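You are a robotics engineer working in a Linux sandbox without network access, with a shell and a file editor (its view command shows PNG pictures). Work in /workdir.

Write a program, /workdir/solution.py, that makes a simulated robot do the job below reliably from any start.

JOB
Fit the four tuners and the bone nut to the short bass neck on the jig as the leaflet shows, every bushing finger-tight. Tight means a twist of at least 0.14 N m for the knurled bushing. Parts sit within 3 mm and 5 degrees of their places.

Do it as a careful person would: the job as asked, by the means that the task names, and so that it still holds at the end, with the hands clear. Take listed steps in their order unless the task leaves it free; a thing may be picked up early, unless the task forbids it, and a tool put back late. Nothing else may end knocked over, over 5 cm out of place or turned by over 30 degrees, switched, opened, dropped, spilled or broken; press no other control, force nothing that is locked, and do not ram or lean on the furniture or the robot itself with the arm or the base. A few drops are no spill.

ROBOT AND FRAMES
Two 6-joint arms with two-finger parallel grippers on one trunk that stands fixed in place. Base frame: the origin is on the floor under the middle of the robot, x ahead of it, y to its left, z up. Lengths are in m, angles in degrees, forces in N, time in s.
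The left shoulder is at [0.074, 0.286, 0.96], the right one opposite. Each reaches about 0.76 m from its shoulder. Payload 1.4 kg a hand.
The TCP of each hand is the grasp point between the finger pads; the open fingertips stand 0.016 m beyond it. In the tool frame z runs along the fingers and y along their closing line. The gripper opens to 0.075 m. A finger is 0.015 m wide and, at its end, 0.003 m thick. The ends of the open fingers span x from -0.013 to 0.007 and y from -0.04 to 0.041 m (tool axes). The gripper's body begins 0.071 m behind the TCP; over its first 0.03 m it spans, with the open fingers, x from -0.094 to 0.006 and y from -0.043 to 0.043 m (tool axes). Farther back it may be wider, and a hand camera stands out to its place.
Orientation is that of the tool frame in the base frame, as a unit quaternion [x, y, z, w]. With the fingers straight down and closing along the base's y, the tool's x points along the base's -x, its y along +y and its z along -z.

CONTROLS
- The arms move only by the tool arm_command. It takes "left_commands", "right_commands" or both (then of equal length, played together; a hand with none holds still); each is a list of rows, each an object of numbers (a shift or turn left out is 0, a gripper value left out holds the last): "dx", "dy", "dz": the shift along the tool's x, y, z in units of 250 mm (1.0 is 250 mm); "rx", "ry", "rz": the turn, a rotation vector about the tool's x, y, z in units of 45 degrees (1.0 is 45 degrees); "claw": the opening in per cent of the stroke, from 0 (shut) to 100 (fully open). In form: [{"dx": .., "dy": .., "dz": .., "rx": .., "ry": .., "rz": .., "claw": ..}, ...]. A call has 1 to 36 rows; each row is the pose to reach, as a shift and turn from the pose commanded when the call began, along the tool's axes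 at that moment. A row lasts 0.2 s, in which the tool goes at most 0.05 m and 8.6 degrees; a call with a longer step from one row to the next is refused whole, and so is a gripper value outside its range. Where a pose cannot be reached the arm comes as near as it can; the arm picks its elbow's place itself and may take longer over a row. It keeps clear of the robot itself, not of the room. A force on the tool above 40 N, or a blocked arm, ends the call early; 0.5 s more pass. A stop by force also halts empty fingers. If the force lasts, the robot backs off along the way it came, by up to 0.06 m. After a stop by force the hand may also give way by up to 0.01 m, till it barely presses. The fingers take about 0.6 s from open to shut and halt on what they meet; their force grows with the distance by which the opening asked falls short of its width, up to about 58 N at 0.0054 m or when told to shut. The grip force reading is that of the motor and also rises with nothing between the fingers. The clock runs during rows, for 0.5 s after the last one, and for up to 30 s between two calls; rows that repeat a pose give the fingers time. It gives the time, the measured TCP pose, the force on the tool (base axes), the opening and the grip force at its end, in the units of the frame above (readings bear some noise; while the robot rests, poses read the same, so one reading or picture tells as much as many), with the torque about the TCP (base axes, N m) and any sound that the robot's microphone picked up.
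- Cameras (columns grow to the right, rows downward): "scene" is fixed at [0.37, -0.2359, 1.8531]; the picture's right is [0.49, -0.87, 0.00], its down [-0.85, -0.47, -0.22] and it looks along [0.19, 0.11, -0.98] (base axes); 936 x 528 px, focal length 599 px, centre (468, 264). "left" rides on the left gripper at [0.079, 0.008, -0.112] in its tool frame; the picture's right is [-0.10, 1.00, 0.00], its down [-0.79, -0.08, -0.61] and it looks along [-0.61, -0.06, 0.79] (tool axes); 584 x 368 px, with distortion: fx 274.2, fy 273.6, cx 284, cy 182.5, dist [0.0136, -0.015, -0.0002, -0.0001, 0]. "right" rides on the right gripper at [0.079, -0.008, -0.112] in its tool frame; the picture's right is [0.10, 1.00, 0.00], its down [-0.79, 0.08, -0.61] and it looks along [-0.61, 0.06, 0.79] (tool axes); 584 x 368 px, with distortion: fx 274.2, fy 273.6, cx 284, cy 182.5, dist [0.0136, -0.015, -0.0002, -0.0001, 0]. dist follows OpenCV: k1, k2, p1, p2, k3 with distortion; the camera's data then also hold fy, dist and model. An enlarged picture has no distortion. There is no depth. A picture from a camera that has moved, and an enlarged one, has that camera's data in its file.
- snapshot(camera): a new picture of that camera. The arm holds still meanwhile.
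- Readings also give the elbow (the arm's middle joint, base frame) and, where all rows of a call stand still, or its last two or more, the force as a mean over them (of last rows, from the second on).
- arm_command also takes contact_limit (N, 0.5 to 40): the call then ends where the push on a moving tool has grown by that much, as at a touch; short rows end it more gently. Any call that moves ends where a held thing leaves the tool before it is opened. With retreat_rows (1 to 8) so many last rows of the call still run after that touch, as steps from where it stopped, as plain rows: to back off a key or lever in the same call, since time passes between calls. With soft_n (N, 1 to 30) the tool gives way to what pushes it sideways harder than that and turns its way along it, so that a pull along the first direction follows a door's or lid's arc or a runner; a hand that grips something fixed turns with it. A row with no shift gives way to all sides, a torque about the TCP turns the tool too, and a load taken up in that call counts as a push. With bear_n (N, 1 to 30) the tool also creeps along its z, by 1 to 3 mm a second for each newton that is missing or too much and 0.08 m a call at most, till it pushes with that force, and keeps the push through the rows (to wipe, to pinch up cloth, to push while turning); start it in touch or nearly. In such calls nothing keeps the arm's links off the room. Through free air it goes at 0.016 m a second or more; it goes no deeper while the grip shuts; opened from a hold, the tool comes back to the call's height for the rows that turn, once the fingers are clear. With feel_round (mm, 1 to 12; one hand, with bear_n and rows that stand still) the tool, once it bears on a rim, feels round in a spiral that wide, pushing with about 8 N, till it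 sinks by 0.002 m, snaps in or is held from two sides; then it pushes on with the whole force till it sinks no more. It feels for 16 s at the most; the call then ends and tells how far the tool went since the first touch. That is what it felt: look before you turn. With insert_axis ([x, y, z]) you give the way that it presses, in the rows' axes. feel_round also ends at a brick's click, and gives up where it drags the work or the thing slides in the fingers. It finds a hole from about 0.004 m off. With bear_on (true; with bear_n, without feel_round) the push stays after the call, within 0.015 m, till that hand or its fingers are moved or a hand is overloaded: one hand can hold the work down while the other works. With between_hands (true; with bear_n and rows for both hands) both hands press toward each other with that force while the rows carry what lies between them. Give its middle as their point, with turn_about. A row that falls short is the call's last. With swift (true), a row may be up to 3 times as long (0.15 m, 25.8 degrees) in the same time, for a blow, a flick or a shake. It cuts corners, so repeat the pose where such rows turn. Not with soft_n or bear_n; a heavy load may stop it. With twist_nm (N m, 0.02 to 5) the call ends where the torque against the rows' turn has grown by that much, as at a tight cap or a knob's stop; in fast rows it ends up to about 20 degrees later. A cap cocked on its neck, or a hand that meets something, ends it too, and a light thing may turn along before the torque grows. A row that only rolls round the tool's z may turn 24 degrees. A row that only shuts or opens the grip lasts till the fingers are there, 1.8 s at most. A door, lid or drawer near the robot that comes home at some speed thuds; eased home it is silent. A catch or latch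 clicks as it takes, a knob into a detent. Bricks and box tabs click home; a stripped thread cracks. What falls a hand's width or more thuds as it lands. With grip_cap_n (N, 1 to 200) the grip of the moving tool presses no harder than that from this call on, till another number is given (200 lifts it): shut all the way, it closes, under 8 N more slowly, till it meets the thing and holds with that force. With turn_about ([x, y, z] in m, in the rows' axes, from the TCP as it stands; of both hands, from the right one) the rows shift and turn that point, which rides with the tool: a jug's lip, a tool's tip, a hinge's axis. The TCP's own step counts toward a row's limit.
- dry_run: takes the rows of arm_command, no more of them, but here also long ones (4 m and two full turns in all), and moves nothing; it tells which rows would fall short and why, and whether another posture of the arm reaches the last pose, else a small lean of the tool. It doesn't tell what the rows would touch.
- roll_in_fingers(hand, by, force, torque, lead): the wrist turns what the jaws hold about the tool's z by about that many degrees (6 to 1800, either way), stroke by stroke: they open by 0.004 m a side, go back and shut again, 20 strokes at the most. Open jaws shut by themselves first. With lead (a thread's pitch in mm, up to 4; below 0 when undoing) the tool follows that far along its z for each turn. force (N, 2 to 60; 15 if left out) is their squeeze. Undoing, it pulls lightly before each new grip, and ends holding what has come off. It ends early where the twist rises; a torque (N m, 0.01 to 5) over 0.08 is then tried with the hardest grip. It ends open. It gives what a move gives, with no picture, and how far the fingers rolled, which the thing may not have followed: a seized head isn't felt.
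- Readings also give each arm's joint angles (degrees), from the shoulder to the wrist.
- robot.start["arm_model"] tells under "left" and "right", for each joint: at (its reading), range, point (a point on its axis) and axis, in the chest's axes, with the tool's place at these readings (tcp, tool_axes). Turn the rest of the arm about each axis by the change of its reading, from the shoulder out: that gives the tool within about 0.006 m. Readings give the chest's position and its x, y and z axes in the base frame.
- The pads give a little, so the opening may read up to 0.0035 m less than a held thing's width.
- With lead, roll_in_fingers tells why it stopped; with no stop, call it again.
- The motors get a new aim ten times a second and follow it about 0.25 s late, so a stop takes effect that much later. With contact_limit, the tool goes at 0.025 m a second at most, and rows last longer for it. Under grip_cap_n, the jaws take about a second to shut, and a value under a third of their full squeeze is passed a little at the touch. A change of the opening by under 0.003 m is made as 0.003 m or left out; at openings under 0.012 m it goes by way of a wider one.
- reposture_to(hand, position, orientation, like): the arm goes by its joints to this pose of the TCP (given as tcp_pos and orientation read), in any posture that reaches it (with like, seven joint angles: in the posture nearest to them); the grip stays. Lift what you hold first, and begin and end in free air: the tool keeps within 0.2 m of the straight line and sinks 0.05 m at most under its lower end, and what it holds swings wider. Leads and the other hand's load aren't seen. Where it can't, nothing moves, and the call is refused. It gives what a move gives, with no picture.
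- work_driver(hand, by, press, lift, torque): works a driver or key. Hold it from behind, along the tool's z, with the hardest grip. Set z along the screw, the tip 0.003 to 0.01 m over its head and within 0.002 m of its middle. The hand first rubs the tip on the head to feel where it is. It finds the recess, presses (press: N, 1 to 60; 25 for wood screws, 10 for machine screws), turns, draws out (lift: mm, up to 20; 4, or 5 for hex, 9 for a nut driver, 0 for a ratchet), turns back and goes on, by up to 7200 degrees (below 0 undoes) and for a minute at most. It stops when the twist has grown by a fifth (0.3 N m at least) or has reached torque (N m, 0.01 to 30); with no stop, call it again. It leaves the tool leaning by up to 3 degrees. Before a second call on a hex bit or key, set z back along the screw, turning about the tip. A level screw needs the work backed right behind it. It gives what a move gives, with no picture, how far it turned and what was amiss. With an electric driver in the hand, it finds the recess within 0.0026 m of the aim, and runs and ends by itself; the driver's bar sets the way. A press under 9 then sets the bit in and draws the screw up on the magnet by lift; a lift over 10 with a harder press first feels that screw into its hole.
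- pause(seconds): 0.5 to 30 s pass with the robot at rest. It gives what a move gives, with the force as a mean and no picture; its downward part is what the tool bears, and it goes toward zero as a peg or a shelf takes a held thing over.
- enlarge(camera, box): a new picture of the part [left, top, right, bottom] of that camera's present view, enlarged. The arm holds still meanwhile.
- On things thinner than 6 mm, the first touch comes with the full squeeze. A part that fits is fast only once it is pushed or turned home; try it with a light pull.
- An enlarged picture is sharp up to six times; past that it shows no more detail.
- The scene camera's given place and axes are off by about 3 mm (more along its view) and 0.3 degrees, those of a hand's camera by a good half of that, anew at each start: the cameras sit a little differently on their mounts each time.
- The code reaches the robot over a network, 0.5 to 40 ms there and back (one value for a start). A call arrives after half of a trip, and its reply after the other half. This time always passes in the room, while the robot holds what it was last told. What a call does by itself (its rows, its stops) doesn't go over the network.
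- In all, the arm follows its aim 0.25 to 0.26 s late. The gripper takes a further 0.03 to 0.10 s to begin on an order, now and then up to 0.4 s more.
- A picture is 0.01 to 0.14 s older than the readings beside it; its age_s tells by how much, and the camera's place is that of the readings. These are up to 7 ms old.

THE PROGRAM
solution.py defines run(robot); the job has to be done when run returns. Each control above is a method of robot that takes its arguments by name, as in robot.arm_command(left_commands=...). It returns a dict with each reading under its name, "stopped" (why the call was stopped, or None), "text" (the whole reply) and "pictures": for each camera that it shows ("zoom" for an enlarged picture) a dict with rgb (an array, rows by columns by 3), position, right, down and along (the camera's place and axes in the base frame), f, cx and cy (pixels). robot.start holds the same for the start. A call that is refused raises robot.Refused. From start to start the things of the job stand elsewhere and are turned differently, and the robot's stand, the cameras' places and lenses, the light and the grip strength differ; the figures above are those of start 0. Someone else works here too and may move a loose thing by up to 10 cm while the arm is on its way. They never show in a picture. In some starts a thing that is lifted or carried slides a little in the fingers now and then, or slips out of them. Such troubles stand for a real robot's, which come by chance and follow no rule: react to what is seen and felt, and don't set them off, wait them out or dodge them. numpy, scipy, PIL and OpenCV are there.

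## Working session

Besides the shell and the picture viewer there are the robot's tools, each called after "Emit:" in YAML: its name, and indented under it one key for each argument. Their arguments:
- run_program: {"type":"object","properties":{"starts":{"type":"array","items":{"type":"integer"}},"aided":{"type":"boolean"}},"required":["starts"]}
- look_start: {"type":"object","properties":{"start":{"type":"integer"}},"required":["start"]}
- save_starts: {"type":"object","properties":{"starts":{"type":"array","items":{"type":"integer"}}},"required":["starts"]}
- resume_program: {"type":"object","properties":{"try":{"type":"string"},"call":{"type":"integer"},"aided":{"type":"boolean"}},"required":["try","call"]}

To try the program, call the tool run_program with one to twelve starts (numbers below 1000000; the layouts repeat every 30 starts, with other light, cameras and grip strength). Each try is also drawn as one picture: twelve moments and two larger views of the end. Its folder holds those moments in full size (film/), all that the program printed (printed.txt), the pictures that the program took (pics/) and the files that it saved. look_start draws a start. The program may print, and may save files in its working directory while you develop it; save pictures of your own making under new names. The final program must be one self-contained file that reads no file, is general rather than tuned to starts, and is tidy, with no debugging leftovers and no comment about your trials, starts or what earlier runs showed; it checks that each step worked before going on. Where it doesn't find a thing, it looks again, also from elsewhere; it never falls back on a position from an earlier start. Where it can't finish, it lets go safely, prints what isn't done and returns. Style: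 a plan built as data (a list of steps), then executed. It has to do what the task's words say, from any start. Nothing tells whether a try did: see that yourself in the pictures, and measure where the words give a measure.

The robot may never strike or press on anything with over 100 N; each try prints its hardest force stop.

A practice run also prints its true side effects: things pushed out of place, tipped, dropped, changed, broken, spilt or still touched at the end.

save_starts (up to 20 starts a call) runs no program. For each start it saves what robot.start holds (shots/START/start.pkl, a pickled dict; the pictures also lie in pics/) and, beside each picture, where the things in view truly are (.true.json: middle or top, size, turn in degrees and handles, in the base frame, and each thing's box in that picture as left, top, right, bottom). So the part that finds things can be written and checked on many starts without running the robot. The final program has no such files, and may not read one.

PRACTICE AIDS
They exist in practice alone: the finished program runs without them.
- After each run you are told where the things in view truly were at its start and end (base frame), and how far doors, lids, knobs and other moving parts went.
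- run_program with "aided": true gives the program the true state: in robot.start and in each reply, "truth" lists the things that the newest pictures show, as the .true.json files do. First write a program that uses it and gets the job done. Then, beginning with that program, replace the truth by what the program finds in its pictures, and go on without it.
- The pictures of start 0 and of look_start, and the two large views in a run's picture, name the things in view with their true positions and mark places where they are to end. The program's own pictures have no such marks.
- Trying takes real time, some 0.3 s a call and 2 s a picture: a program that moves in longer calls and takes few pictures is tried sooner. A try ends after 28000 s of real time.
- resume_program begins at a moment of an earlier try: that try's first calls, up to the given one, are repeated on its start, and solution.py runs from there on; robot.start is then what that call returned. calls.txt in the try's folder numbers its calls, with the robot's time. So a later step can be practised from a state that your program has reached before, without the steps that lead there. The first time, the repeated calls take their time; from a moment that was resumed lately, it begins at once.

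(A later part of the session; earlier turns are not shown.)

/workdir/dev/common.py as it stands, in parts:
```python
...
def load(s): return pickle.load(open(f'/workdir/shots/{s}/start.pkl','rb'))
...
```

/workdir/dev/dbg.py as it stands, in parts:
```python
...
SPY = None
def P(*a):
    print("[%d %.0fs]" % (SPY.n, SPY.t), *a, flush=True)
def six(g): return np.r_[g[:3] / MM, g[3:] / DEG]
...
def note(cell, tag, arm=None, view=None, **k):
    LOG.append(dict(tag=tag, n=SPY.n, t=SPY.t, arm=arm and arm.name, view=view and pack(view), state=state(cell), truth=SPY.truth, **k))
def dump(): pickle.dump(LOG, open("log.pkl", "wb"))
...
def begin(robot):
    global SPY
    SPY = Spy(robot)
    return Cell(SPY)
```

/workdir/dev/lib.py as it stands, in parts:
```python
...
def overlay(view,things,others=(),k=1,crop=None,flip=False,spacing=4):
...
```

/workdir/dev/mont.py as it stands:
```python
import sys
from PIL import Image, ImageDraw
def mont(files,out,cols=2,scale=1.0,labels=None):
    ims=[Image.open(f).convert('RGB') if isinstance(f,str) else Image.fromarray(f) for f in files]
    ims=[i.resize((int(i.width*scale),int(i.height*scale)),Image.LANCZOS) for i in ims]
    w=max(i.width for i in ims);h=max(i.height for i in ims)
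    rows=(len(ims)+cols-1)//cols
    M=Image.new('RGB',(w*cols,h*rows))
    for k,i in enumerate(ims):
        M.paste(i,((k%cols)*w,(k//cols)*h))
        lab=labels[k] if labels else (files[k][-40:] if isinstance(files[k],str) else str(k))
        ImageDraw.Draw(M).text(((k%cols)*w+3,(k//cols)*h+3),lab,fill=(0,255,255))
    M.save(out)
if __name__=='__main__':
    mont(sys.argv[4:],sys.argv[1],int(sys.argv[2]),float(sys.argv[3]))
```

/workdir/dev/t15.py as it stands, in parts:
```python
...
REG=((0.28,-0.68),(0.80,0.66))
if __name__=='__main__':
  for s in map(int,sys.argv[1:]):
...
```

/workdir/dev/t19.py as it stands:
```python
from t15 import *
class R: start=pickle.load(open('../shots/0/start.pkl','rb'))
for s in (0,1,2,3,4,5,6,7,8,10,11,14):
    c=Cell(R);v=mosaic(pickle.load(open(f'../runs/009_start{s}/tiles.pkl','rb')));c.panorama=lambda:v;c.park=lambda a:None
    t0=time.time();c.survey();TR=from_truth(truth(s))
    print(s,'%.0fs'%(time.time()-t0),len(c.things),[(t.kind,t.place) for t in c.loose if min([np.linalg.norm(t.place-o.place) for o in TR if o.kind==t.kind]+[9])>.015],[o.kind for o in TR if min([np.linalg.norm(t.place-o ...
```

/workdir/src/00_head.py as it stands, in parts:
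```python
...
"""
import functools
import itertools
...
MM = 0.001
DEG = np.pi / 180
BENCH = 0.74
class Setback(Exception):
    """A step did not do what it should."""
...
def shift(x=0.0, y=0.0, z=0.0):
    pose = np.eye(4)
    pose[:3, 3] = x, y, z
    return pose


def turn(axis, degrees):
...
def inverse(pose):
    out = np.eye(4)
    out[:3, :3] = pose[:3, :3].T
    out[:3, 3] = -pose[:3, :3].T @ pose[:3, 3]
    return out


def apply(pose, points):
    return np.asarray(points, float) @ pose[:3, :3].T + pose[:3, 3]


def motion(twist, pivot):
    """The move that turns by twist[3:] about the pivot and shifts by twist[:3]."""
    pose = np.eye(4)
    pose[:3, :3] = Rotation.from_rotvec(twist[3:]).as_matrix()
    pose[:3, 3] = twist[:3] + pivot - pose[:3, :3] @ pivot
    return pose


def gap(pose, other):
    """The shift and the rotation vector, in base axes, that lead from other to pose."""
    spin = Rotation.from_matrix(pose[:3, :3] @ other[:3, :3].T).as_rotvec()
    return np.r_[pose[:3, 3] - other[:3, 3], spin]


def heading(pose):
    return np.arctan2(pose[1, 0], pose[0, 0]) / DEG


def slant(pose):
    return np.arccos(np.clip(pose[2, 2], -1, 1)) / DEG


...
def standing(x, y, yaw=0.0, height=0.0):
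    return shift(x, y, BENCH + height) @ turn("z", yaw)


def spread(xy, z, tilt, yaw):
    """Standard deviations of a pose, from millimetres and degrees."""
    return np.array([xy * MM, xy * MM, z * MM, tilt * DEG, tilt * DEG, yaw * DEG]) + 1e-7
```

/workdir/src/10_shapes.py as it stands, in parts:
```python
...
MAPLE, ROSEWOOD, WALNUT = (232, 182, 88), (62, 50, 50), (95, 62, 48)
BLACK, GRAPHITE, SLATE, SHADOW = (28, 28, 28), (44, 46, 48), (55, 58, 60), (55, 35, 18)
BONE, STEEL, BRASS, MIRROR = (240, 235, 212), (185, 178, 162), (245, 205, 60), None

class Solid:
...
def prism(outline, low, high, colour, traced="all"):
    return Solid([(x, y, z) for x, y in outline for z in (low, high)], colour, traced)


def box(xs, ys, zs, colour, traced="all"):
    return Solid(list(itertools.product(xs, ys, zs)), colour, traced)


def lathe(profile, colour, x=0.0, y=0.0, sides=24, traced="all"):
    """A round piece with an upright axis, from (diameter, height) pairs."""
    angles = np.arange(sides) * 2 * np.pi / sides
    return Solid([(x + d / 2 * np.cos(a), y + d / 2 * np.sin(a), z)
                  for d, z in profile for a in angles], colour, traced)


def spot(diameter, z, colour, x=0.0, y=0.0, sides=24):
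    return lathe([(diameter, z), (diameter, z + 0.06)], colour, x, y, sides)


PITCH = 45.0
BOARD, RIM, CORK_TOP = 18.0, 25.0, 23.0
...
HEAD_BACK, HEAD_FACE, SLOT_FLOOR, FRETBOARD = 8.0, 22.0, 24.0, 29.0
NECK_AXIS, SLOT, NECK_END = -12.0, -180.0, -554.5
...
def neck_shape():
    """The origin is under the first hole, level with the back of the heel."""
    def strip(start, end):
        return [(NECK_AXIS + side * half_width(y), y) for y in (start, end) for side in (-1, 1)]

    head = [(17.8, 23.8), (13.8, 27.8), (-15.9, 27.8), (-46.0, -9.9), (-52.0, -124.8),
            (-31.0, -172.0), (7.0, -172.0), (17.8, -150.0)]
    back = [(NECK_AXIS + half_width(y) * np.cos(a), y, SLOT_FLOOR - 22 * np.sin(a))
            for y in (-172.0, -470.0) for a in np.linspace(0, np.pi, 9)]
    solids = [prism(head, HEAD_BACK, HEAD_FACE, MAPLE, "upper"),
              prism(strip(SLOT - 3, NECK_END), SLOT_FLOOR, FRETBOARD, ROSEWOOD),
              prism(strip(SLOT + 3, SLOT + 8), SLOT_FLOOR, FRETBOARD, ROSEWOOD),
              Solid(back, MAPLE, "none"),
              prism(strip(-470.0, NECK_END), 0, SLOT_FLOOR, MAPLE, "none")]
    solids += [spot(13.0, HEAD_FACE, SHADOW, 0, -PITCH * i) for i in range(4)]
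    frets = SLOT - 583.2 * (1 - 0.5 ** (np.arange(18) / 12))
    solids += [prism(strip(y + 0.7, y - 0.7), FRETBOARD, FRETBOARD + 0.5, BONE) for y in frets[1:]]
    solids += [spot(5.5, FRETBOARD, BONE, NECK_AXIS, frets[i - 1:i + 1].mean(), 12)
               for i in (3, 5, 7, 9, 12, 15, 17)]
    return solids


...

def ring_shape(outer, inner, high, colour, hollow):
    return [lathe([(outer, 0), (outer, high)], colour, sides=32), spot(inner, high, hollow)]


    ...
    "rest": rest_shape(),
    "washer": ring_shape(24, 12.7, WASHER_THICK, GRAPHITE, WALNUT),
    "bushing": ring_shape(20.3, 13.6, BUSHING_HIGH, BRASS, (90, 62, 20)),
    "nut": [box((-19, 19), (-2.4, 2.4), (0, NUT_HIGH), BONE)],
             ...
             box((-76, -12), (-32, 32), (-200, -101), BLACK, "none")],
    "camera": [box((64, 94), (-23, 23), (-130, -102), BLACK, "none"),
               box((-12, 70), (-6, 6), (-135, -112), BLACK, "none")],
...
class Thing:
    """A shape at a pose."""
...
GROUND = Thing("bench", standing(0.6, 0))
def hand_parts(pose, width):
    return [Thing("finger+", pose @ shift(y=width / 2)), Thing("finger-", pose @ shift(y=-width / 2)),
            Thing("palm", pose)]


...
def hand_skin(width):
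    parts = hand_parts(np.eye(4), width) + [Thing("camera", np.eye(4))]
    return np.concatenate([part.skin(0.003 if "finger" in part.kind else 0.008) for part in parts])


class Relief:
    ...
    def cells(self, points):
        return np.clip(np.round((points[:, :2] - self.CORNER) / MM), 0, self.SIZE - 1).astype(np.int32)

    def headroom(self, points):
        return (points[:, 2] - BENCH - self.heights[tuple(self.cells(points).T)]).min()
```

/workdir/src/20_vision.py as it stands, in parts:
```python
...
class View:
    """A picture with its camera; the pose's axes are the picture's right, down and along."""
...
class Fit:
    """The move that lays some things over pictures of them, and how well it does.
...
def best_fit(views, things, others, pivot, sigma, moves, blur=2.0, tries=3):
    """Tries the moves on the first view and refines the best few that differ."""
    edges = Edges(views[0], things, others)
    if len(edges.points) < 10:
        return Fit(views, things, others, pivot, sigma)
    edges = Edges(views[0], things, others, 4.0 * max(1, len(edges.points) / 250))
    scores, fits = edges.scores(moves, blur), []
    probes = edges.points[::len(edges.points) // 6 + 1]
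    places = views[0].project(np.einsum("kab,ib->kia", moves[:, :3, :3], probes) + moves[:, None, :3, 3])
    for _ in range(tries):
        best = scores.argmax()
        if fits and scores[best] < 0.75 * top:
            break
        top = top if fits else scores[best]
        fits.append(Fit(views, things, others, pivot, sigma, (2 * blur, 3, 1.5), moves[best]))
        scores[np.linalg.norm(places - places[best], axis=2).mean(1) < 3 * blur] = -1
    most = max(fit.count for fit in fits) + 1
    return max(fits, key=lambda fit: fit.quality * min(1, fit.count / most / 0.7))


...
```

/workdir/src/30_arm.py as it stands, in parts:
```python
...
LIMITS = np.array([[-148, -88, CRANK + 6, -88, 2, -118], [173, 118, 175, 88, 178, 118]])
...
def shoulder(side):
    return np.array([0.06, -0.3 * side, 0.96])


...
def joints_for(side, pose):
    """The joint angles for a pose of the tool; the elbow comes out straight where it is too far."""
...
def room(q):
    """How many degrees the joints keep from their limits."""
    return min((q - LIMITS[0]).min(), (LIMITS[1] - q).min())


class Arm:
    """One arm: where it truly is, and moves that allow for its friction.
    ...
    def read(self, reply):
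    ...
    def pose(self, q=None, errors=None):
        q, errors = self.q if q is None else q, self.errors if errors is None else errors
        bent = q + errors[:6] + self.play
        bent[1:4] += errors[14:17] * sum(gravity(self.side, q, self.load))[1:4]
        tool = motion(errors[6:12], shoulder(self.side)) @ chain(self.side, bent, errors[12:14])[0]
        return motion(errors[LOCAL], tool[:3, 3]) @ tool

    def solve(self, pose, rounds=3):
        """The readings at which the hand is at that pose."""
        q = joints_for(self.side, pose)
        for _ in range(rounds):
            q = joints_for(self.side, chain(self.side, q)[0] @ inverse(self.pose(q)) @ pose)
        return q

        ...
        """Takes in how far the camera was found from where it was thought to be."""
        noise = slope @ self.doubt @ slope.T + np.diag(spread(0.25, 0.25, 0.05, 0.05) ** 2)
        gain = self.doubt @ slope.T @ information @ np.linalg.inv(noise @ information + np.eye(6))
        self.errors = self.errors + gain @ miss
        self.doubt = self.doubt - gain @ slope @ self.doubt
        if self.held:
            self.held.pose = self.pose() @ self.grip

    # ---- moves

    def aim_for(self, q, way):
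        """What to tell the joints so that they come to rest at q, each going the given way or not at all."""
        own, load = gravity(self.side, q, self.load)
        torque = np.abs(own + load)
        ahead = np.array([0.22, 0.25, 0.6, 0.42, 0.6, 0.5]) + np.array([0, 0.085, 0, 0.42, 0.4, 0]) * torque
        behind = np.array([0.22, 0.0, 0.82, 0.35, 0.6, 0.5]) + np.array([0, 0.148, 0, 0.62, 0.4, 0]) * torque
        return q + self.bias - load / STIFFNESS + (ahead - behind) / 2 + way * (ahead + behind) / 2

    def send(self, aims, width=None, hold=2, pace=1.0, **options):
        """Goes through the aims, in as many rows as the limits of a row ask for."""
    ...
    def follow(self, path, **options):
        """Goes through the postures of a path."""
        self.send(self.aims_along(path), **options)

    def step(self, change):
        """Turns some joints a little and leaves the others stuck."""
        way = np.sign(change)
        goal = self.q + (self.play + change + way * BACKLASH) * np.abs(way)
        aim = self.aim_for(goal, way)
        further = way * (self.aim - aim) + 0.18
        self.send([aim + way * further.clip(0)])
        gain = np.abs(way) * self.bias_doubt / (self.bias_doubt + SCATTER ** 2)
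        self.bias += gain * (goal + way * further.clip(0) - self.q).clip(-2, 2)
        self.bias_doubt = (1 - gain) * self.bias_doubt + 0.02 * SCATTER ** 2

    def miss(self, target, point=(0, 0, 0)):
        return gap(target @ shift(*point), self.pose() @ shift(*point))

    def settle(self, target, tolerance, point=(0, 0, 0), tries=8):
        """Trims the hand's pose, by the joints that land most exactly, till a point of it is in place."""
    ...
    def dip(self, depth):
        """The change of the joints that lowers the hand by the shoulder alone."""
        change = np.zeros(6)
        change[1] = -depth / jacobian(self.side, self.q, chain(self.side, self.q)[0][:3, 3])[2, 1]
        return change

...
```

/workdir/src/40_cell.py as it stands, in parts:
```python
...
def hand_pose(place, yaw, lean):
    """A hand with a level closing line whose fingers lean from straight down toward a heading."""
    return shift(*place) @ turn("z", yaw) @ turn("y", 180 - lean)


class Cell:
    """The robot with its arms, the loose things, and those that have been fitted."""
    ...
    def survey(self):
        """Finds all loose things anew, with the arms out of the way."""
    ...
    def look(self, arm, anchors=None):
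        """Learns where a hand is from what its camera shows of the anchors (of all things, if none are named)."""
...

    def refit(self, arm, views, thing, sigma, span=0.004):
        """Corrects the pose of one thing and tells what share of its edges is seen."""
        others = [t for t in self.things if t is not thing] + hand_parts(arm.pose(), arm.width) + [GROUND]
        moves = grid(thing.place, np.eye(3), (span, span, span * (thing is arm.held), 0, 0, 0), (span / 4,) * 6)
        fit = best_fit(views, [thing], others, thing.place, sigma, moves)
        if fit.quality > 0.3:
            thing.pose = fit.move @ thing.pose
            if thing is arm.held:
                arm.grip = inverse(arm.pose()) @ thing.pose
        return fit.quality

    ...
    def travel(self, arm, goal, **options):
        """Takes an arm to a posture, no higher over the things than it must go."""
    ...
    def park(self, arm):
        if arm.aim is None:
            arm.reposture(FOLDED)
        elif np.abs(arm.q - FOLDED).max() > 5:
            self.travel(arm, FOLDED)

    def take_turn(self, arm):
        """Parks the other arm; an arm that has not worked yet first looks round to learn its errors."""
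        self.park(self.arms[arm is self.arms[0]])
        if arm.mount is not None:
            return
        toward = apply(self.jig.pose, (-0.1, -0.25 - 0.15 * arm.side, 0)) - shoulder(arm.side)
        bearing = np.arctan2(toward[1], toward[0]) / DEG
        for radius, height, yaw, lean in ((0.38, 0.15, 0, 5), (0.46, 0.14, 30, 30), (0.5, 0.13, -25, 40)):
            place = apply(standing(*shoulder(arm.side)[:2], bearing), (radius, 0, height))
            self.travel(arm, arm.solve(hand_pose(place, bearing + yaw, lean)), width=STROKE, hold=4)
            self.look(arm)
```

```bash
cd /workdir && head -48 runs/011_start1/printed.txt | cut -c1-150 | grep -v "lag .* F \[.*\]XX"; ls runs/011_start1 runs/011_start1/pics | head -30; head -5 runs/011_start1/calls.txt | cut -c1-300
```

```text
[12 4s] [('neck', [556.0, 499.0]), ('rest', [437.0, 111.0]), ('tuner', [409.0, 394.0]), ('tuner', [404.0, 306.0]), ('tuner', [438.0, 204.0]), ('tuner'
[14 16s] look l [ 2.4 -5.8  2.8 -0.  -1.4 -1.4] q 0.77 n 1355 cpu 0.8
[16 20s] look l [-0.2  2.2  0.4  0.2  0.4  0.3] q 0.77 n 958 cpu 0.2
[18 23s] look l [ 0.2 -1.8  0.2  0.   0.  -0.2] q 0.74 n 928 cpu 0.3
[18 23s] lean 10 [380.  140.  755.1] 63.075832511277085
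[20 26s] look l [-0.4  2.2 -0.5  0.5 -0.2 -0.1] q 0.73 n 1080 cpu 0.3
[22 28s] look l [ 0.   1.  -0.6  0.1  0.1  0.1] q 0.68 n 838 cpu 0.3
[24 30s]  settle [ 2.5 -1.9 -5.4 -0.1 -0.4 -0. ] -> [-0.5 -0.6 -0.   0.1  0.1 -0. ] 2 steps 
[25 30s] look l [-0.   0.1 -0.3 -0.  -0.  -0. ] q 0.68 n 805 cpu 0.3
[27 32s]    low 8.0 at [  6.  -22.9  14.3] lag [ 0.   1.2 -0.1  0.  -0.1  0.6] F [0.1, 0.8, 1.4]
[28 33s]    low 4.3 at [  6.  -22.9  14.3] lag [-0.   1.3 -0.1  0.  -0.1  0.6] F [-0.8, 1.1, 1.3]
[29 34s]    low 1.1 at [  6.  -22.9  14.3] lag [-0.   1.4 -0.1 -0.  -0.1  0.6] F [-0.4, 0.7, 1.2]
[30 35s]    low 0.4 at [  6.  -22.9  14.3] lag [-0.   2.  -0.1  0.  -0.   0.6] F [-1.7, 0.3, 3.5]
[31 36s]    low -0.1 at [  6.  -22.9  14.3] lag [-0.2  2.5  0.1 -0.3 -0.1  0.5] F [-1.6, 2.3, 7.9]
[32 38s]    low -0.3 at [  6.  -22.9  14.3] lag [-0.2  2.9  0.5 -0.7 -0.1  0.6] F [-1.6, 1.8, 9.0]
[33 39s]    low -0.5 at [  6.  -22.9  14.3] lag [-0.2  3.4  0.9 -1.2 -0.1  0.6] F [-1.3, 1.6, 11.7]
[34 40s]    low -0.7 at [  6.  -22.9  14.3] lag [-0.   4.   0.9 -1.2 -0.   0.6] F [-0.8, 2.0, 13.6]
[35 41s]    low -0.9 at [  6.  -22.9  14.3] lag [ 0.1  4.4  1.4 -1.8  0.4  0.6] F [-0.2, 1.6, 17.4]
[36 42s]    low -1.0 at [  6.  -22.9  14.3] lag [ 0.1  5.   1.5 -1.8  0.5  0.6] F [-1.0, 2.5, 18.7]
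[37 43s]    low -1.4 at [  6.  -22.9  14.3] lag [ 0.1  5.6  1.6 -2.   0.5  0.6] F [-0.1, 2.4, 22.3]
[38 43s] look l [ 1.   0.7  1.4 -0.2 -0.1  0.2] q 0.66 n 638 cpu 0.2
[38 43s]    low after look 0.0
[39 45s] lean 45 [380.    0.  754.4] 54.64474945008142
[41 48s] look l [-1.4 -1.5 -0.9  0.1 -0.  -0.3] q 0.75 n 1054 cpu 0.4
[43 50s] look l [ 0.   0.2 -0.1 -0.  -0.   0. ] q 0.69 n 886 cpu 0.4
[45 52s]  settle [ 2.2  0.5 -4.8 -0.1 -0.4  0.3] -> [ 0.7  0.8 -0.  -0.1  0.1 -0. ] 2 steps 
[46 52s] look l [ 0.   0.3 -0.3  0.1  0.   0. ] q 0.65 n 805 cpu 0.4
[48 54s]    low 11.6 at [  6.  -22.9  14.3] lag [-0.1  0.5 -0.1  0.   0.9  0.7] F [-0.4, 1.1, 0.9]
[49 55s]    low 11.4 at [  6.  -22.9  14.3] lag [-0.1  1.  -0.1  0.   0.9  0.5] F [-1.3, 0.7, 1.7]
[50 56s]    low 8.0 at [  6.  -22.9  14.3] lag [-0.1  1.1 -0.1  0.   0.9  0.3] F [-0.6, 0.8, 0.9]
[51 57s]    low 2.8 at [  6.  -22.9  14.3] lag [-0.1  1.  -0.1  0.   0.6  0.2] F [-0.3, 0.6, 0.7]
[52 58s]    low 0.6 at [  6.  -22.9  14.3] lag [-0.1  1.2 -0.1  0.1  0.7  0.2] F [-1.7, 0.7, 3.0]
[53 60s]    low 0.3 at [  6.  -22.9  14.3] lag [-0.   1.7 -0.1  0.1  0.6  0.2] F [-1.8, 2.1, 3.8]
[54 61s]    low 0.1 at [  6.  -22.9  14.3] lag [-0.   2.3 -0.1  0.1  0.6  0.3] F [-2.9, 2.0, 5.9]
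[55 62s]    low -0.3 at [  6.  -22.9  14.3] lag [-0.2  2.7 -0.   0.   0.3  0.2] F [-4.4, 4.5, 8.7]
[56 63s]    low -0.6 at [  6.  -22.9  14.3] lag [-0.4  3.2  0.   0.  -0.2  0.2] F [-5.6, 2.8, 9.9]
[57 64s]    low -0.9 at [  6.  -22.9  14.3] lag [-0.6  3.6  0.1  0.1 -0.7  0.2] F [-6.6, 4.1, 12.4]
[58 65s]    low -1.2 at [  6.  -22.9  14.3] lag [-0.8  4.   0.1  0.1 -1.2  0.2] F [-8.2, 4.3, 14.3]
[59 65s] look l [ 0.2 -0.5  1.5 -0.1  0.  -0.1] q 0.67 n 558 cpu 0.4
[59 65s]    low after look 0.4
[60 68s] no spot 60
[60 68s] lean 72 [520.  -20.  797.9] 45.76172691788162
[62 70s] look l [-0.   0.2 -0.6 -0.  -0.1  0. ] q 0.68 n 313 cpu 0.4
[64 72s] look l [ 0.4 -0.1 -0.2 -0.   0.1 -0. ] q 0.62 n 524 cpu 0.5
[66 74s]  settle [-1.3  1.6 -6.   0.2  0.2  0.1] -> [ 0.8  0.   0.  -0.2 -0.6 -0.2] 2 steps 
[67 74s] look l [-0.2  0.2  0.1 -0.1 -0.2 -0. ] q 0.63 n 486 cpu 0.5
[69 76s]    low 12.7 at [  94.  -23. -102.] lag [-0.   0.4 -0.1  0.8  0.2  0.6] F [0.0, 0.2, 0.2]
[70 77s]    low 12.2 at [  94.   23. -102.] lag [ 0.   0.8 -0.1  0.6  0.2  0.2] F [-0.1, 0.8, 0.9]
runs/011_start1:
calls.txt
film
film.png
log.pkl
pics
printed.txt
solution.py

runs/011_start1/pics:
000_left.json
000_left.png
000_right.json
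000_right.png
000_scene.json
000_scene.png
003_scene.json
003_scene.png
004_zoom.json
004_zoom.png
005_zoom.json
005_zoom.png
006_zoom.json
006_zoom.png
007_zoom.json
007_zoom.png
008_zoom.json
008_zoom.png
009_zoom.json
009_zoom.png
1 1.8 s reposture_to
2 3.8 s reposture_to
3 3.8 s snapshot
4 3.9 s enlarge
5 3.9 s enlarge
```

```bash
cd /workdir/dev && cat >> lib.py <<'E'
def unpack(d):
    v=View.__new__(View);v.rgb=cv2.imdecode(d['jpg'],1);v.size=np.array(v.rgb.shape[1::-1]);v.focal,v.centre,v.bend,v.pose,v.blurred=d['focal'],d['centre'],d['bend'],d['pose'].copy(),{}
    return v
def cell_of(st):
    c=Cell.__new__(Cell);c.loose=[Thing(*t) for t in st['loose']];c.walls=[Thing(*t) for t in st['walls']];c.fitted={k:Thing(k[0],p) for k,p in st['fitted'].items()};c.arms=[]
    for d in st['arms']:
        a=Arm.__new__(Arm);a.__dict__.update(d);c.arms.append(a)
        if a.held: a.held=Thing(a.held,a.pose()@a.grip)
    return c
def log(run): return pickle.load(open(glob.glob(f'/workdir/runs/{run}*/log.pkl')[0],'rb'))
def shown(e,k=1,crop=None,bare=False):
    c=cell_of(e.get('after',e['state']));v=unpack(e['view']);T=c.things+[a.held for a in c.arms if a.held]
    for a in c.arms:
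        if a.name==e['arm']: v.pose=a.pose()@a.mount
        if a.mount is not None: T+=hand_parts(a.pose(),a.width)
    return overlay(v,[] if bare else T,[GROUND],k,crop,bool(e['arm']))
E
cat > show.py <<'E'
"""show.py RUN cols k crop|- bare calls..."""
from lib import *
L=log(sys.argv[1]);cols=int(sys.argv[2]);k=int(sys.argv[3]);crop=None if sys.argv[4]=='-' else list(map(int,sys.argv[4].split(',')));want=list(map(int,sys.argv[6:]))
E=[e for e in L if e['view'] and e['n'] in want]
mont([shown(e,k,crop if e['arm'] else None,int(sys.argv[5])) if e['arm'] else cv2.resize(shown(e,1,None,int(sys.argv[5])),(584,330)) for e in E],'/tmp/a.png',cols,labels=[str(e['n']) for e in E])
E
python - <<'E'
from lib import *
print([(e['n'],e['tag']) for e in log('011')])
E
python show.py 011 2 1 - 0 14 16 47 48 84 86
```

```text
[(12, 'survey'), (14, 'look'), (16, 'look'), (18, 'look'), (20, 'look'), (22, 'look'), (25, 'look'), (26, 'zoom'), (38, 'look'), (41, 'look'), (43, 'look'), (46, 'look'), (47, 'zoom'), (59, 'look'), (62, 'look'), (64, 'look'), (67, 'look'), (68, 'zoom'), (80, 'look'), (84, 'look'), (86, 'look'), (88, 'look')]
```

View /tmp/a.png

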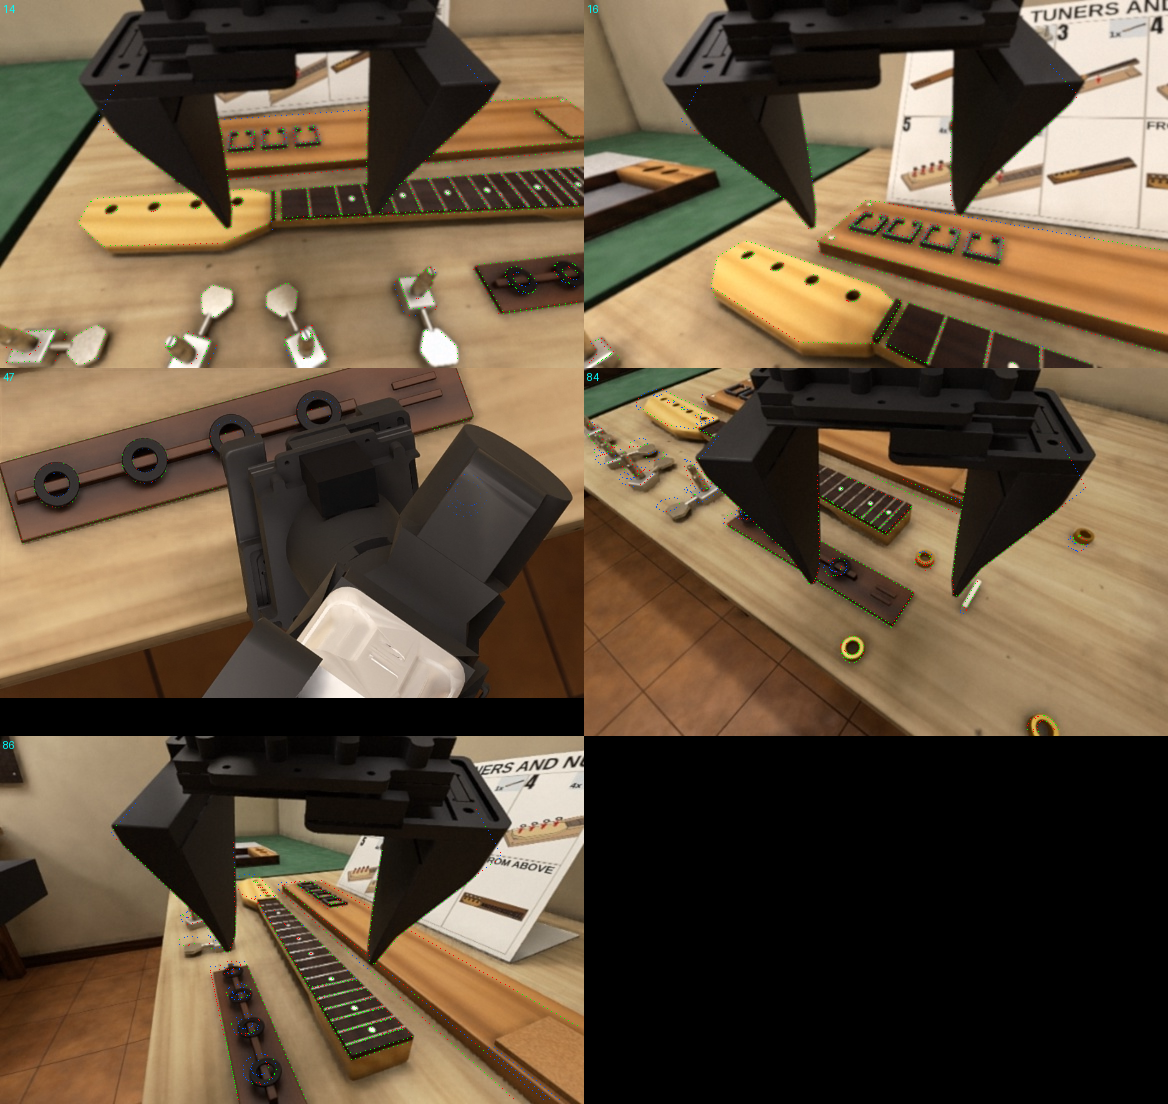

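```bash
cd /workdir && python - <<'E'
p='src/10_shapes.py';s=open(p).read()
s=s.replace('''    frets = SLOT - 583.2 * (1 - 0.5 ** (np.arange(18) / 12))
    solids += [prism(strip(y + 0.7, y - 0.7), FRETBOARD, FRETBOARD + 0.5, BONE) for y in frets[1:]]
''','''    frets = SLOT - 583.2 * (1 - 0.5 ** (np.arange(18) / 12))
''')
s=s.replace('''def ring_shape(outer, inner, high, colour, hollow):
    return [lathe([(outer, 0), (outer, high)], colour, sides=32), spot(inner, high, hollow)]
''','''def ring_shape(outer, inner, high, wall, top, hollow):
    return [lathe([(outer, 0), (outer, high - 0.1)], wall, sides=32), spot(outer, high - 0.1, top, sides=32),
            spot(inner, high, hollow)]
''')
s=s.replace("WASHER_THICK, GRAPHITE, WALNUT)","WASHER_THICK, GRAPHITE, GRAPHITE, WALNUT)").replace("BUSHING_HIGH, BRASS, (90, 62, 20))","BUSHING_HIGH, (150, 95, 20), BRASS, (85, 62, 35))").replace("(245, 205, 60), None","(235, 190, 50), None")
open(p,'w').write(s)
p='src/20_vision.py';s=open(p).read()
s=s.replace("(2 * blur, 3, 1.5), moves[best]","(3 * blur, 2 * blur, 3, 1.5), moves[best]")
open(p,'w').write(s)
E
cd dev && cat > replay.py <<'E'
from lib import *
def replay(run,verbose=True,noise=None):
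    L=log(run);c=cell_of(L[0]['state']);out=[]
    last=[];init=Fit.__init__
    def fi(s,*a,**k): init(s,*a,**k);last[:]=[s]
    Fit.__init__=fi
    for e in L:
        if e['tag']!='look': continue
        i=e['arm']=='right';a=c.arms[i];o=cell_of(e['state']);d=o.arms[i]
        c.loose,c.fitted=o.loose,o.fitted
        a.q,a.play,a.width,a.mount,a.load,a.grip,a.held=d.q,d.play,d.width,d.mount,d.load,d.grip,d.held
        c.hand_view=lambda arm:unpack(e['view']);b=a.pose();t0=time.time()
        try: c.look(a)
        except Setback as x: print(x)
        g=gap(a.pose(),b);out.append(last[0].quality)
        if verbose: print(e['n'],e['arm'][0],np.r_[g[:3]/MM,g[3:]/DEG].round(1),'q %.2f n %d %.1fs'%(last[0].quality,last[0].count,time.time()-t0))
    Fit.__init__=init
    return out
if __name__=='__main__': replay(sys.argv[1])
E
python replay.py 011; python t19.py
```

```text
14 l [ 2.4 -5.8  2.6  0.  -1.4 -1.4] q 0.77 n 1330 0.7s
16 l [-0.3  1.9  0.5  0.2  0.4  0.3] q 0.75 n 875 0.4s
18 l [ 0.2 -1.7  0.1  0.   0.  -0.2] q 0.71 n 896 0.4s
20 l [-0.4  2.6 -0.6  0.5 -0.1 -0.1] q 0.69 n 1121 0.4s
22 l [ 0.   1.  -0.5  0.1  0.1  0.1] q 0.65 n 888 0.4s
25 l [-0.   0.1 -0.3 -0.   0.  -0. ] q 0.63 n 871 0.4s
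38 l [ 1.1  0.7  1.4 -0.2 -0.1  0.2] q 0.62 n 675 0.2s
41 l [-1.5 -1.7 -0.9  0.2  0.  -0.3] q 0.71 n 1104 0.5s
43 l [ 0.   0.2 -0.2 -0.  -0.   0. ] q 0.70 n 962 0.5s
46 l [ 0.1  0.3 -0.   0.1  0.1  0. ] q 0.67 n 883 0.5s
59 l [ 0.1 -0.5  1.4 -0.1 -0.  -0.1] q 0.69 n 645 0.5s
62 l [-0.1  0.2 -0.7  0.  -0.1  0. ] q 0.63 n 328 0.5s
64 l [ 0.3  0.  -0.1  0.   0.1  0.1] q 0.75 n 414 0.6s
67 l [-0.4  0.5  0.1 -0.1 -0.2 -0.1] q 0.71 n 429 0.6s
80 l [-0.1  0.3  0.5 -0.   0.1 -0. ] q 0.60 n 526 0.8s
84 r [  1.8 -19.4   1.4  -2.2   3.9  -3.6] q 0.78 n 840 0.7s
86 r [-3.2  0.9 -2.  -0.   1.2  0.4] q 0.77 n 943 0.5s
88 r [ 0.9  0.3  0.9 -0.1 -0.1  0.2] q 0.86 n 796 0.5s
0 8s 16 [] []
1 8s 16 [] []
2 8s 16 [] []
3 7s 16 [] []
4 8s 16 [] []
5 7s 16 [] []
6 7s 16 [] []
7 7s 16 [] []
8 8s 16 [] []
10 7s 16 [] []
11 7s 16 [] []
14 7s 16 [] []
```

```bash
cd /workdir && python - <<'E'
p='src/10_shapes.py';s=open(p).read()
s=s.replace('''[box((64, 94), (-23, 23), (-130, -102), BLACK, "none"),''','''[box((62, 96), (-25, 25), (-132, -100), BLACK, "none"),''')
open(p,'w').write(s)
p='src/30_arm.py';s=open(p).read()
s=s.replace('''    def step(self, change):''','''    def line(self, target, pace=0.4, **options):
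        """Goes straight to a pose."""
        start = self.pose()
        way = gap(target, start)
        count = int(max(np.linalg.norm(way[:3]) / 0.015, np.linalg.norm(way[3:]) / (6 * DEG))) + 1
        self.follow([self.solve(motion(way * share, start[:3, 3]) @ start)
                     for share in np.arange(1, count + 1) / count], pace=pace, **options)

    def step(self, change):''')
open(p,'w').write(s)
E
cat > src/50_grips.py <<'E'
# ---------------------------------------------------------------- choosing how to take a part

PAD = np.array([2.0, 0.0, 10.3]) * MM
YAW_STEP = 6
YAWS, LEANS = np.arange(0, 360, YAW_STEP), np.arange(0, 66, 4)


@dataclasses.dataclass
class Handling:
    """How a kind of part is held; lengths are in mm."""
    width: float      # between the pads
    opening: float    # of the fingers on their way to it
    corners: tuple    # heights of the fingers' lowest corner above its base
    period: int       # the turn after which it looks the same
    tilt: float       # how far it may lean when it is fitted
    force: float


HANDLING = {
    "tuner": Handling(11.8, 34, (20, 25), 360, 0, 40),
    "washer": Handling(24.0, 37, (-3.5,), YAW_STEP, 16, 20),
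    "bushing": Handling(20.3, 36, (2.0,), YAW_STEP, 12, 20),
    "nut": Handling(4.8, 22, (4.5,), 180, 12, 30),
}


def pinch(yaw, lean, corner):
    """The hand's pose in a part's frame, with the pads on its upright axis."""
    height = corner + 4 * (np.sin(lean * DEG) + np.cos(lean * DEG))
    return hand_pose((0, 0, height * MM), yaw, lean) @ shift(*-PAD)


def strain(q):
    """The cost of a posture near the joints' limits."""
    if room(q) < 1:
        return np.inf
    margins = np.minimum(q - LIMITS[0], LIMITS[1] - q)
    return np.sum((1 - margins / np.array([15, 15, 24, 15, 20, 15])).clip(0) ** 2 * 4)


@dataclasses.dataclass
class Leg:
    """One carry: the grip in the part's frame, where the part goes, and how much it then leans."""
    cost: float
    arm: Arm = None
    grip: np.ndarray = None
    goal: np.ndarray = None
    tilt: float = 0.0
    last: bool = True


class Planner:
    """Finds a grip with which an arm can take a part and fit it, or else a place to set it down first."""

    def __init__(self, cell, part):
        self.cell, self.part, self.handling = cell, part, HANDLING[part.kind]
        self.reliefs = [cell.relief(margin, part) for margin in (0.002, 0.006, 0.012)]
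        self.grips = np.array(list(itertools.product(LEANS, self.handling.corners)))
        self.usable = np.where((YAWS % 180 == 0) | (part.kind != "nut"), 0, np.inf)[:, None]

    def costs(self, arm, pose):
        """The cost of each heading and grip of the hand for the part at that pose."""
        costs = np.full((len(YAWS), len(self.grips)), np.inf)
        if np.linalg.norm((pose[:3, 3] - shoulder(arm.side))[:2]) > 0.76:
            return costs
        skin = hand_skin(self.handling.opening * MM)
        for (i, yaw), (j, (lean, corner)) in itertools.product(enumerate(YAWS), enumerate(self.grips)):
            hand = pose @ pinch(yaw, lean, corner)
            q = joints_for(arm.side, hand)
            if room(q) > -10:
                cost = strain(arm.solve(hand, 1))
                if cost < np.inf:
                    points = apply(hand, skin)
                    tight = [relief.headroom(points) < 0.5 * MM for relief in self.reliefs]
                    cost += np.inf if tight[0] else 1.5 * tight[1] + 0.4 * tight[2]
                costs[i, j] = cost + 0.01 * lean + 0.1 * (corner - self.handling.corners[0])
        return costs

    def pair(self, start, end, tilt):
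        """For each turn of the part between two tables: the least cost, and the entries that give it."""
        lean, corner = np.abs(self.grips[:, None] - self.grips).T
        change = np.where((lean <= tilt) & (corner == 0), 1.5 * lean / max(tilt, 1), np.inf)
        best = []
        for turned in range(len(YAWS)):
            total = start[:, :, None] + change + np.roll(end, -turned, 0)[:, None]
            best.append((total.min(), *np.unravel_index(total.argmin(), total.shape)))
        return best

    def spots(self, first, second):
        """Free places on the bench, the likeliest for a handover between those arms first."""
        jig = self.cell.jig.place
        x, y = np.meshgrid(np.arange(-0.265, -0.07, 0.01) + jig[0], np.arange(-0.4, jig[1] + 0.13, 0.01))
        places = np.stack([x.ravel(), y.ravel(), np.full(x.size, BENCH)], 1)
        relief = self.reliefs[0]
        free = MM * cv2.distanceTransform(np.uint8(relief.heights == 0), cv2.DIST_L2, 3)[tuple(relief.cells(places).T)]
        rank = 0.1 * np.linalg.norm(places - self.part.place, axis=1) - free.clip(0, 0.045) + 9 * (free < 0.022)
        for arm in (first, second):
            rank += (np.linalg.norm((places - shoulder(arm.side))[:, :2], axis=1) - 0.48).clip(0)
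        for _ in range(8):
            place = places[rank.argmin()]
            rank[np.linalg.norm(places - place, axis=1) < 0.05] = 99
            yield standing(*place[:2])

    def leg(self, goal):
        """The next carry that brings the part toward its goal."""
        arms, alike = self.cell.arms, range(0, len(YAWS), self.handling.period // YAW_STEP)
        takes, fits = ([self.costs(arm, pose) + self.usable for arm in arms] for pose in (self.part.pose, goal))
        best = Leg(np.inf)
        for arm, take, fit in zip(arms, takes, fits):
            pairs = self.pair(take, fit, self.handling.tilt)
            for turned in alike:
                cost, i, j, k = pairs[turned]
                if cost < best.cost:
                    best = Leg(cost, arm, pinch(YAWS[i], *self.grips[j]), goal @ turn("z", YAWS[turned]),
                               self.grips[k, 0] - self.grips[j, 0])
        first, second = (int(np.argmin([table.min() for table in tables])) for tables in (takes, fits))
        least = takes[first].min() + fits[second].min() + 3.0
        for spot in self.spots(arms[first], arms[second]):
            if best.cost < least + 1.2:
                break
            there = {side: self.costs(arms[side], spot) for side in {first, second}}
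            back = np.array(self.pair(fits[second], there[second], self.handling.tilt))[:, 0]
            for turned, (cost, i, j, _) in enumerate(self.pair(takes[first], there[first], 0)):
                cost += np.roll(back, -turned)[alike].min() + 3.0
                pose = spot @ turn("z", YAWS[turned])
                if cost < best.cost and self.reliefs[1].headroom(Thing(self.part.kind, pose).skin()) > -MM:
                    best = Leg(cost, arms[first], pinch(YAWS[i], *self.grips[j]), pose, 0, False)
        if best.cost == np.inf:
            raise Setback(f"no arm can take the {self.part.kind} where it has to go")
        return best
E
sed -i 's/^import functools/import dataclasses\nimport functools/' src/00_head.py
cat > src/60_moves.py <<'E'
# ---------------------------------------------------------------- taking and placing

def raised(pose, height):
    return shift(z=height) @ pose


def take(cell, arm, part, grip):
    """Closes the fingers on a loose part and lifts it."""
    handling = HANDLING[part.kind]
    loose = spread(2, 0, 0, 3 * (handling.period > YAW_STEP))
    cell.travel(arm, arm.solve(raised(part.pose @ grip, 0.045)), width=handling.opening * MM)
    if cell.refit(arm, cell.look(arm), part, loose) < 0.3:
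        raise Setback(f"the {part.kind} is not where it was")
    arm.line(raised(part.pose @ grip, 0.005))
    cell.refit(arm, cell.look(arm), part, loose / 2)
    arm.settle(part.pose @ grip, spread(1.5, 0.8, 1.2, 1.5), PAD)
    arm.fingers(0, 6, grip_cap_n=handling.force)
    if not -4 < arm.width / MM - handling.width < 1.5:
        raise Setback(f"the fingers missed the {part.kind}")
    cell.loose.remove(part)
    arm.hold(part)
    arm.line(raised(arm.pose(), 0.02))


def inspect(cell, arm, anchors=None):
    """Looks where the hand is, and how the part sits in it."""
    part = arm.held
    turns = 3 * (HANDLING[part.kind].period > YAW_STEP)
    if cell.refit(arm, cell.look(arm, anchors), part, spread(1, 2, 2, turns)) < 0.25:
        raise Setback(f"the {part.kind} is not seen in the fingers")


def hand_for(arm, leg, height, lead=0.0):
    """The hand's pose that has the held part that high over its goal, and further out by lead."""
    across = (leg.goal @ leg.grip)[:3, 1]
    outward = (leg.goal[:3, 3] - shoulder(arm.side)) * [1, 1, 0]
    move = np.r_[lead * outward / np.linalg.norm(outward) + [0, 0, height], -leg.tilt * DEG * across]
    hand = motion(move, leg.goal[:3, 3]) @ leg.goal @ inverse(arm.grip)
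    return hand


def aim(cell, arm, leg, entry, tolerance, anchors=None):
    """Brings the held part to just over the height at which it enters its place."""
    cell.travel(arm, arm.solve(hand_for(arm, leg, entry + 0.022)))
    inspect(cell, arm, anchors)
    arm.line(hand_for(arm, leg, entry + 0.006))
    for _ in range(3):
        inspect(cell, arm, anchors)
        target, base = hand_for(arm, leg, entry + 0.004, 0.001), arm.grip[:3, 3]
        if np.abs(arm.miss(target, base) / tolerance).max() < 1.3:
            return
        arm.settle(target, tolerance, base)


def press(arm, depth, push=0.005):
    """Lowers the hand by the shoulder, which then pushes as if to go that much further."""
    start = arm.aim.copy()
    start[1] = max(start[1], arm.aim_for(arm.q, 1)[1])
    arm.send([start + arm.dip(share * (depth + push)) for share in np.linspace(0, 1, 6)])


def let_go(arm, width):
    arm.send([arm.aim_for(arm.q, 0)], hold=1)
    arm.fingers(width * MM)
    part, arm.held = arm.held, None
    return part


def set_down(cell, arm, leg):
    """Puts the held part down on the bench."""
    cell.travel(arm, arm.solve(hand_for(arm, leg, 0.02)))
    inspect(cell, arm)
    arm.line(hand_for(arm, leg, 0.004))
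    press(arm, arm.held.place[2] - leg.goal[2, 3], 0.002)
    part = let_go(arm, HANDLING[arm.held.kind].opening)
    part.pose = standing(*part.place[:2], heading(part.pose), leg.goal[2, 3] - BENCH)
    cell.loose.append(part)
    arm.line(raised(arm.pose(), 0.035))


def fetch(cell, kind, goal):
    """Has an arm take a loose part of that kind, in a grip with which it can be fitted at the goal."""
    parts = [part for part in cell.loose if part.kind == kind]
    if not parts:
        raise Setback(f"no loose {kind} is to be seen")
    part = min(parts, key=lambda part: np.linalg.norm(part.place - goal[:3, 3]))
    for _ in range(4):
        leg = Planner(cell, part).leg(goal)
        if not cell.take_turn(leg.arm):
            leg = Planner(cell, part).leg(goal)
            cell.take_turn(leg.arm)
        take(cell, leg.arm, part, leg.grip)
        if leg.last:
            return leg.arm, leg
        set_down(cell, leg.arm, leg)
    raise Setback(f"no grip was found for the {kind}")


def fit_tuner(cell, index):
    goal = cell.jig.pose @ shift(0, -PITCH * MM * index, BOARD * MM)
    arm, leg = fetch(cell, "tuner", goal)
    anchors = list(cell.fitted.values())
    for _ in range(4):
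        aim(cell, arm, leg, (RIM - BOARD) * MM, spread(0.6, 2, 1.2, 1.0), anchors)
        press(arm, arm.held.place[2] - goal[2, 3])
        inspect(cell, arm, anchors)
        if arm.held.place[2] - goal[2, 3] < 0.003:
            break
        arm.line(raised(arm.pose(), 0.01))
    else:
        raise Setback("the tuner does not go into its pocket")
    tuner = let_go(arm, 30)
    tuner.pose = goal
    cell.fitted["tuner", index] = tuner
    arm.line(raised(arm.pose(), 0.04))
    cell.refit(arm, cell.look(arm), tuner, spread(1, 1, 1, 2))
E
python - <<'E'
p='/workdir/src/40_cell.py';s=open(p).read()
s=s.replace("def refit(self, arm, views, thing","def refit(self, arm, view, thing").replace("best_fit(views, [thing], others, thing.place","best_fit([view], [thing], others, thing.place")
s=s.replace('''        if arm.mount is not None:
            return
''','''        if arm.mount is not None:
            return True
''')
open(p,'w').write(s)
p='/workdir/src/30_arm.py';s=open(p).read()
s=s.replace('''    # ---- moves
''','''    def hold(self, part):
        """Notes that the fingers have shut on a part, which has brought it to their middle."""
        self.held, self.grip = part, inverse(self.pose()) @ part.pose
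        self.grip[1, 3] = 0
        part.pose = self.pose() @ self.grip

    # ---- moves
''')
open(p,'w').write(s)
E
cat >> dev/dbg.py <<'E'
_leg, _fingers, _press = Planner.leg, Arm.fingers, press
def leg(self, goal):
    t0 = time.process_time(); l = _leg(self, goal)
    def d(T): return "%.0f,%.0f y%.0f l%.0f" % (T[0, 3] / MM, T[1, 3] / MM, np.arctan2(-T[0, 1], T[1, 1]) / DEG, 180 - slant(T))
    P("LEG", self.part.kind, l.arm.name, d(self.part.pose @ l.grip), "->", d(l.goal @ l.grip), "tilt", l.tilt, "last" if l.last else "stage", "cost %.1f cpu %.1f" % (l.cost, time.process_time() - t0))
    return l
def fingers(self, width, *a, **k):
    self.mock_width = MOCKW[0]
    _fingers(self, width, *a, **k); P(" fingers %.1f -> %.1f  %.0f N" % (width / MM, self.width / MM, SPY.last[self.name + "_grip_force"]))
def press(arm, *a, **k):
    b = arm.pose(); _press(arm, *a, **k); P(" press", six(gap(arm.pose(), b)), "of %.1f" % (a[0] / MM), "F", SPY.last[arm.name + "_ft_force"], "part", arm.held and (arm.held.place - [0, 0, BENCH]) / MM)
MOCKW = [0]
_take = take
def take(cell, arm, part, grip):
    MOCKW[0] = HANDLING[part.kind].width * MM
    return _take(cell, arm, part, grip)
Planner.leg, Arm.fingers = leg, fingers
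E
cat > dev/e2.py <<'E'
def run(robot):
    cell = begin(robot)
    try:
        cell.survey(); note(cell, "survey")
        cell.take_turn(cell.arms[0])
        for i in range(4):
            P("STEP tuner", i); note(cell, "step"); fit_tuner(cell, i)
        for arm in cell.arms: cell.park(arm)
        note(cell, "step"); P("END")
    except Exception:
        traceback.print_exc()
    dump()
E
python dev/build.py dev/dbg.py dev/e2.py && python dev/mock.py 0 1 9 3 2>&1| grep -E 'LEG|mock|Err|File|Setb|FAILED' | cut -c1-200
```

```text
built 1361 lines
[5 14s] LEG tuner left 528,215 y31 l0 -> 523,208 y-114 l0 tilt 0 stage cost 4.0 cpu 2.6
[16 35s] LEG tuner left 515,211 y0 l48 -> 702,166 y-0 l48 tilt 0 last cost 1.0 cpu 1.7
[28 56s] LEG tuner left 495,136 y-99 l48 -> 702,123 y-12 l48 tilt 0 last cost 1.0 cpu 1.8
[40 80s] LEG tuner left 471,12 y-138 l0 -> 456,31 y18 l0 tilt 0 stage cost 4.0 cpu 3.2
[51 103s] LEG tuner left 445,33 y-12 l52 -> 702,78 y-12 l52 tilt 0 last cost 1.0 cpu 2.5
[63 123s] LEG tuner left 428,-93 y-111 l56 -> 701,33 y-12 l56 tilt 0 last cost 1.2 cpu 2.3
mock 0 sim 153 s, cpu 16 s
[5 13s] LEG tuner left 403,401 y-9 l32 -> 658,414 y12 l32 tilt 0 last cost 0.7 cpu 1.3
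[17 33s] LEG tuner left 397,309 y21 l32 -> 658,370 y0 l32 tilt 0 last cost 0.6 cpu 1.7
[29 54s] LEG tuner left 436,208 y-120 l0 -> 437,212 y60 l0 tilt 0 stage cost 3.6 cpu 2.7
[40 77s] LEG tuner left 429,211 y-0 l32 -> 658,325 y0 l32 tilt 0 last cost 0.6 cpu 1.9
[52 98s] LEG tuner left 424,530 y-58 l36 -> 658,277 y36 l36 tilt 0 last cost 0.7 cpu 1.3
mock 1 sim 127 s, cpu 10 s
[5 14s] LEG tuner left 500,217 y-114 l0 -> 498,232 y90 l0 tilt 0 stage cost 3.9 cpu 2.5
[16 37s] LEG tuner left 490,227 y30 l44 -> 708,258 y0 l44 tilt 0 last cost 0.9 cpu 1.8
[28 57s] LEG tuner left 506,350 y-100 l0 -> 510,352 y54 l0 tilt 0 stage cost 3.9 cpu 2.1
[39 79s] LEG tuner left 500,350 y-6 l44 -> 708,214 y-6 l44 tilt 0 last cost 0.9 cpu 1.3
[51 100s] LEG tuner left 463,154 y14 l48 -> 707,168 y0 l48 tilt 0 last cost 1.0 cpu 1.8
[63 120s] LEG tuner left 464,61 y-15 l52 -> 707,123 y0 l52 tilt 0 last cost 1.0 cpu 1.9
mock 9 sim 147 s, cpu 13 s
[5 13s] LEG tuner left 427,532 y2 l24 -> 608,417 y0 l24 tilt 0 last cost 0.5 cpu 1.4
[17 32s] LEG tuner left 357,417 y-8 l20 -> 609,372 y0 l20 tilt 0 last cost 0.4 cpu 1.4
[29 53s] LEG tuner left 358,229 y-0 l20 -> 609,327 y0 l20 tilt 0 last cost 0.4 cpu 1.9
[41 74s] LEG tuner left 335,348 y9 l20 -> 609,282 y0 l20 tilt 0 last cost 0.4 cpu 1.8
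mock 3 sim 101 s, cpu 8 s
```

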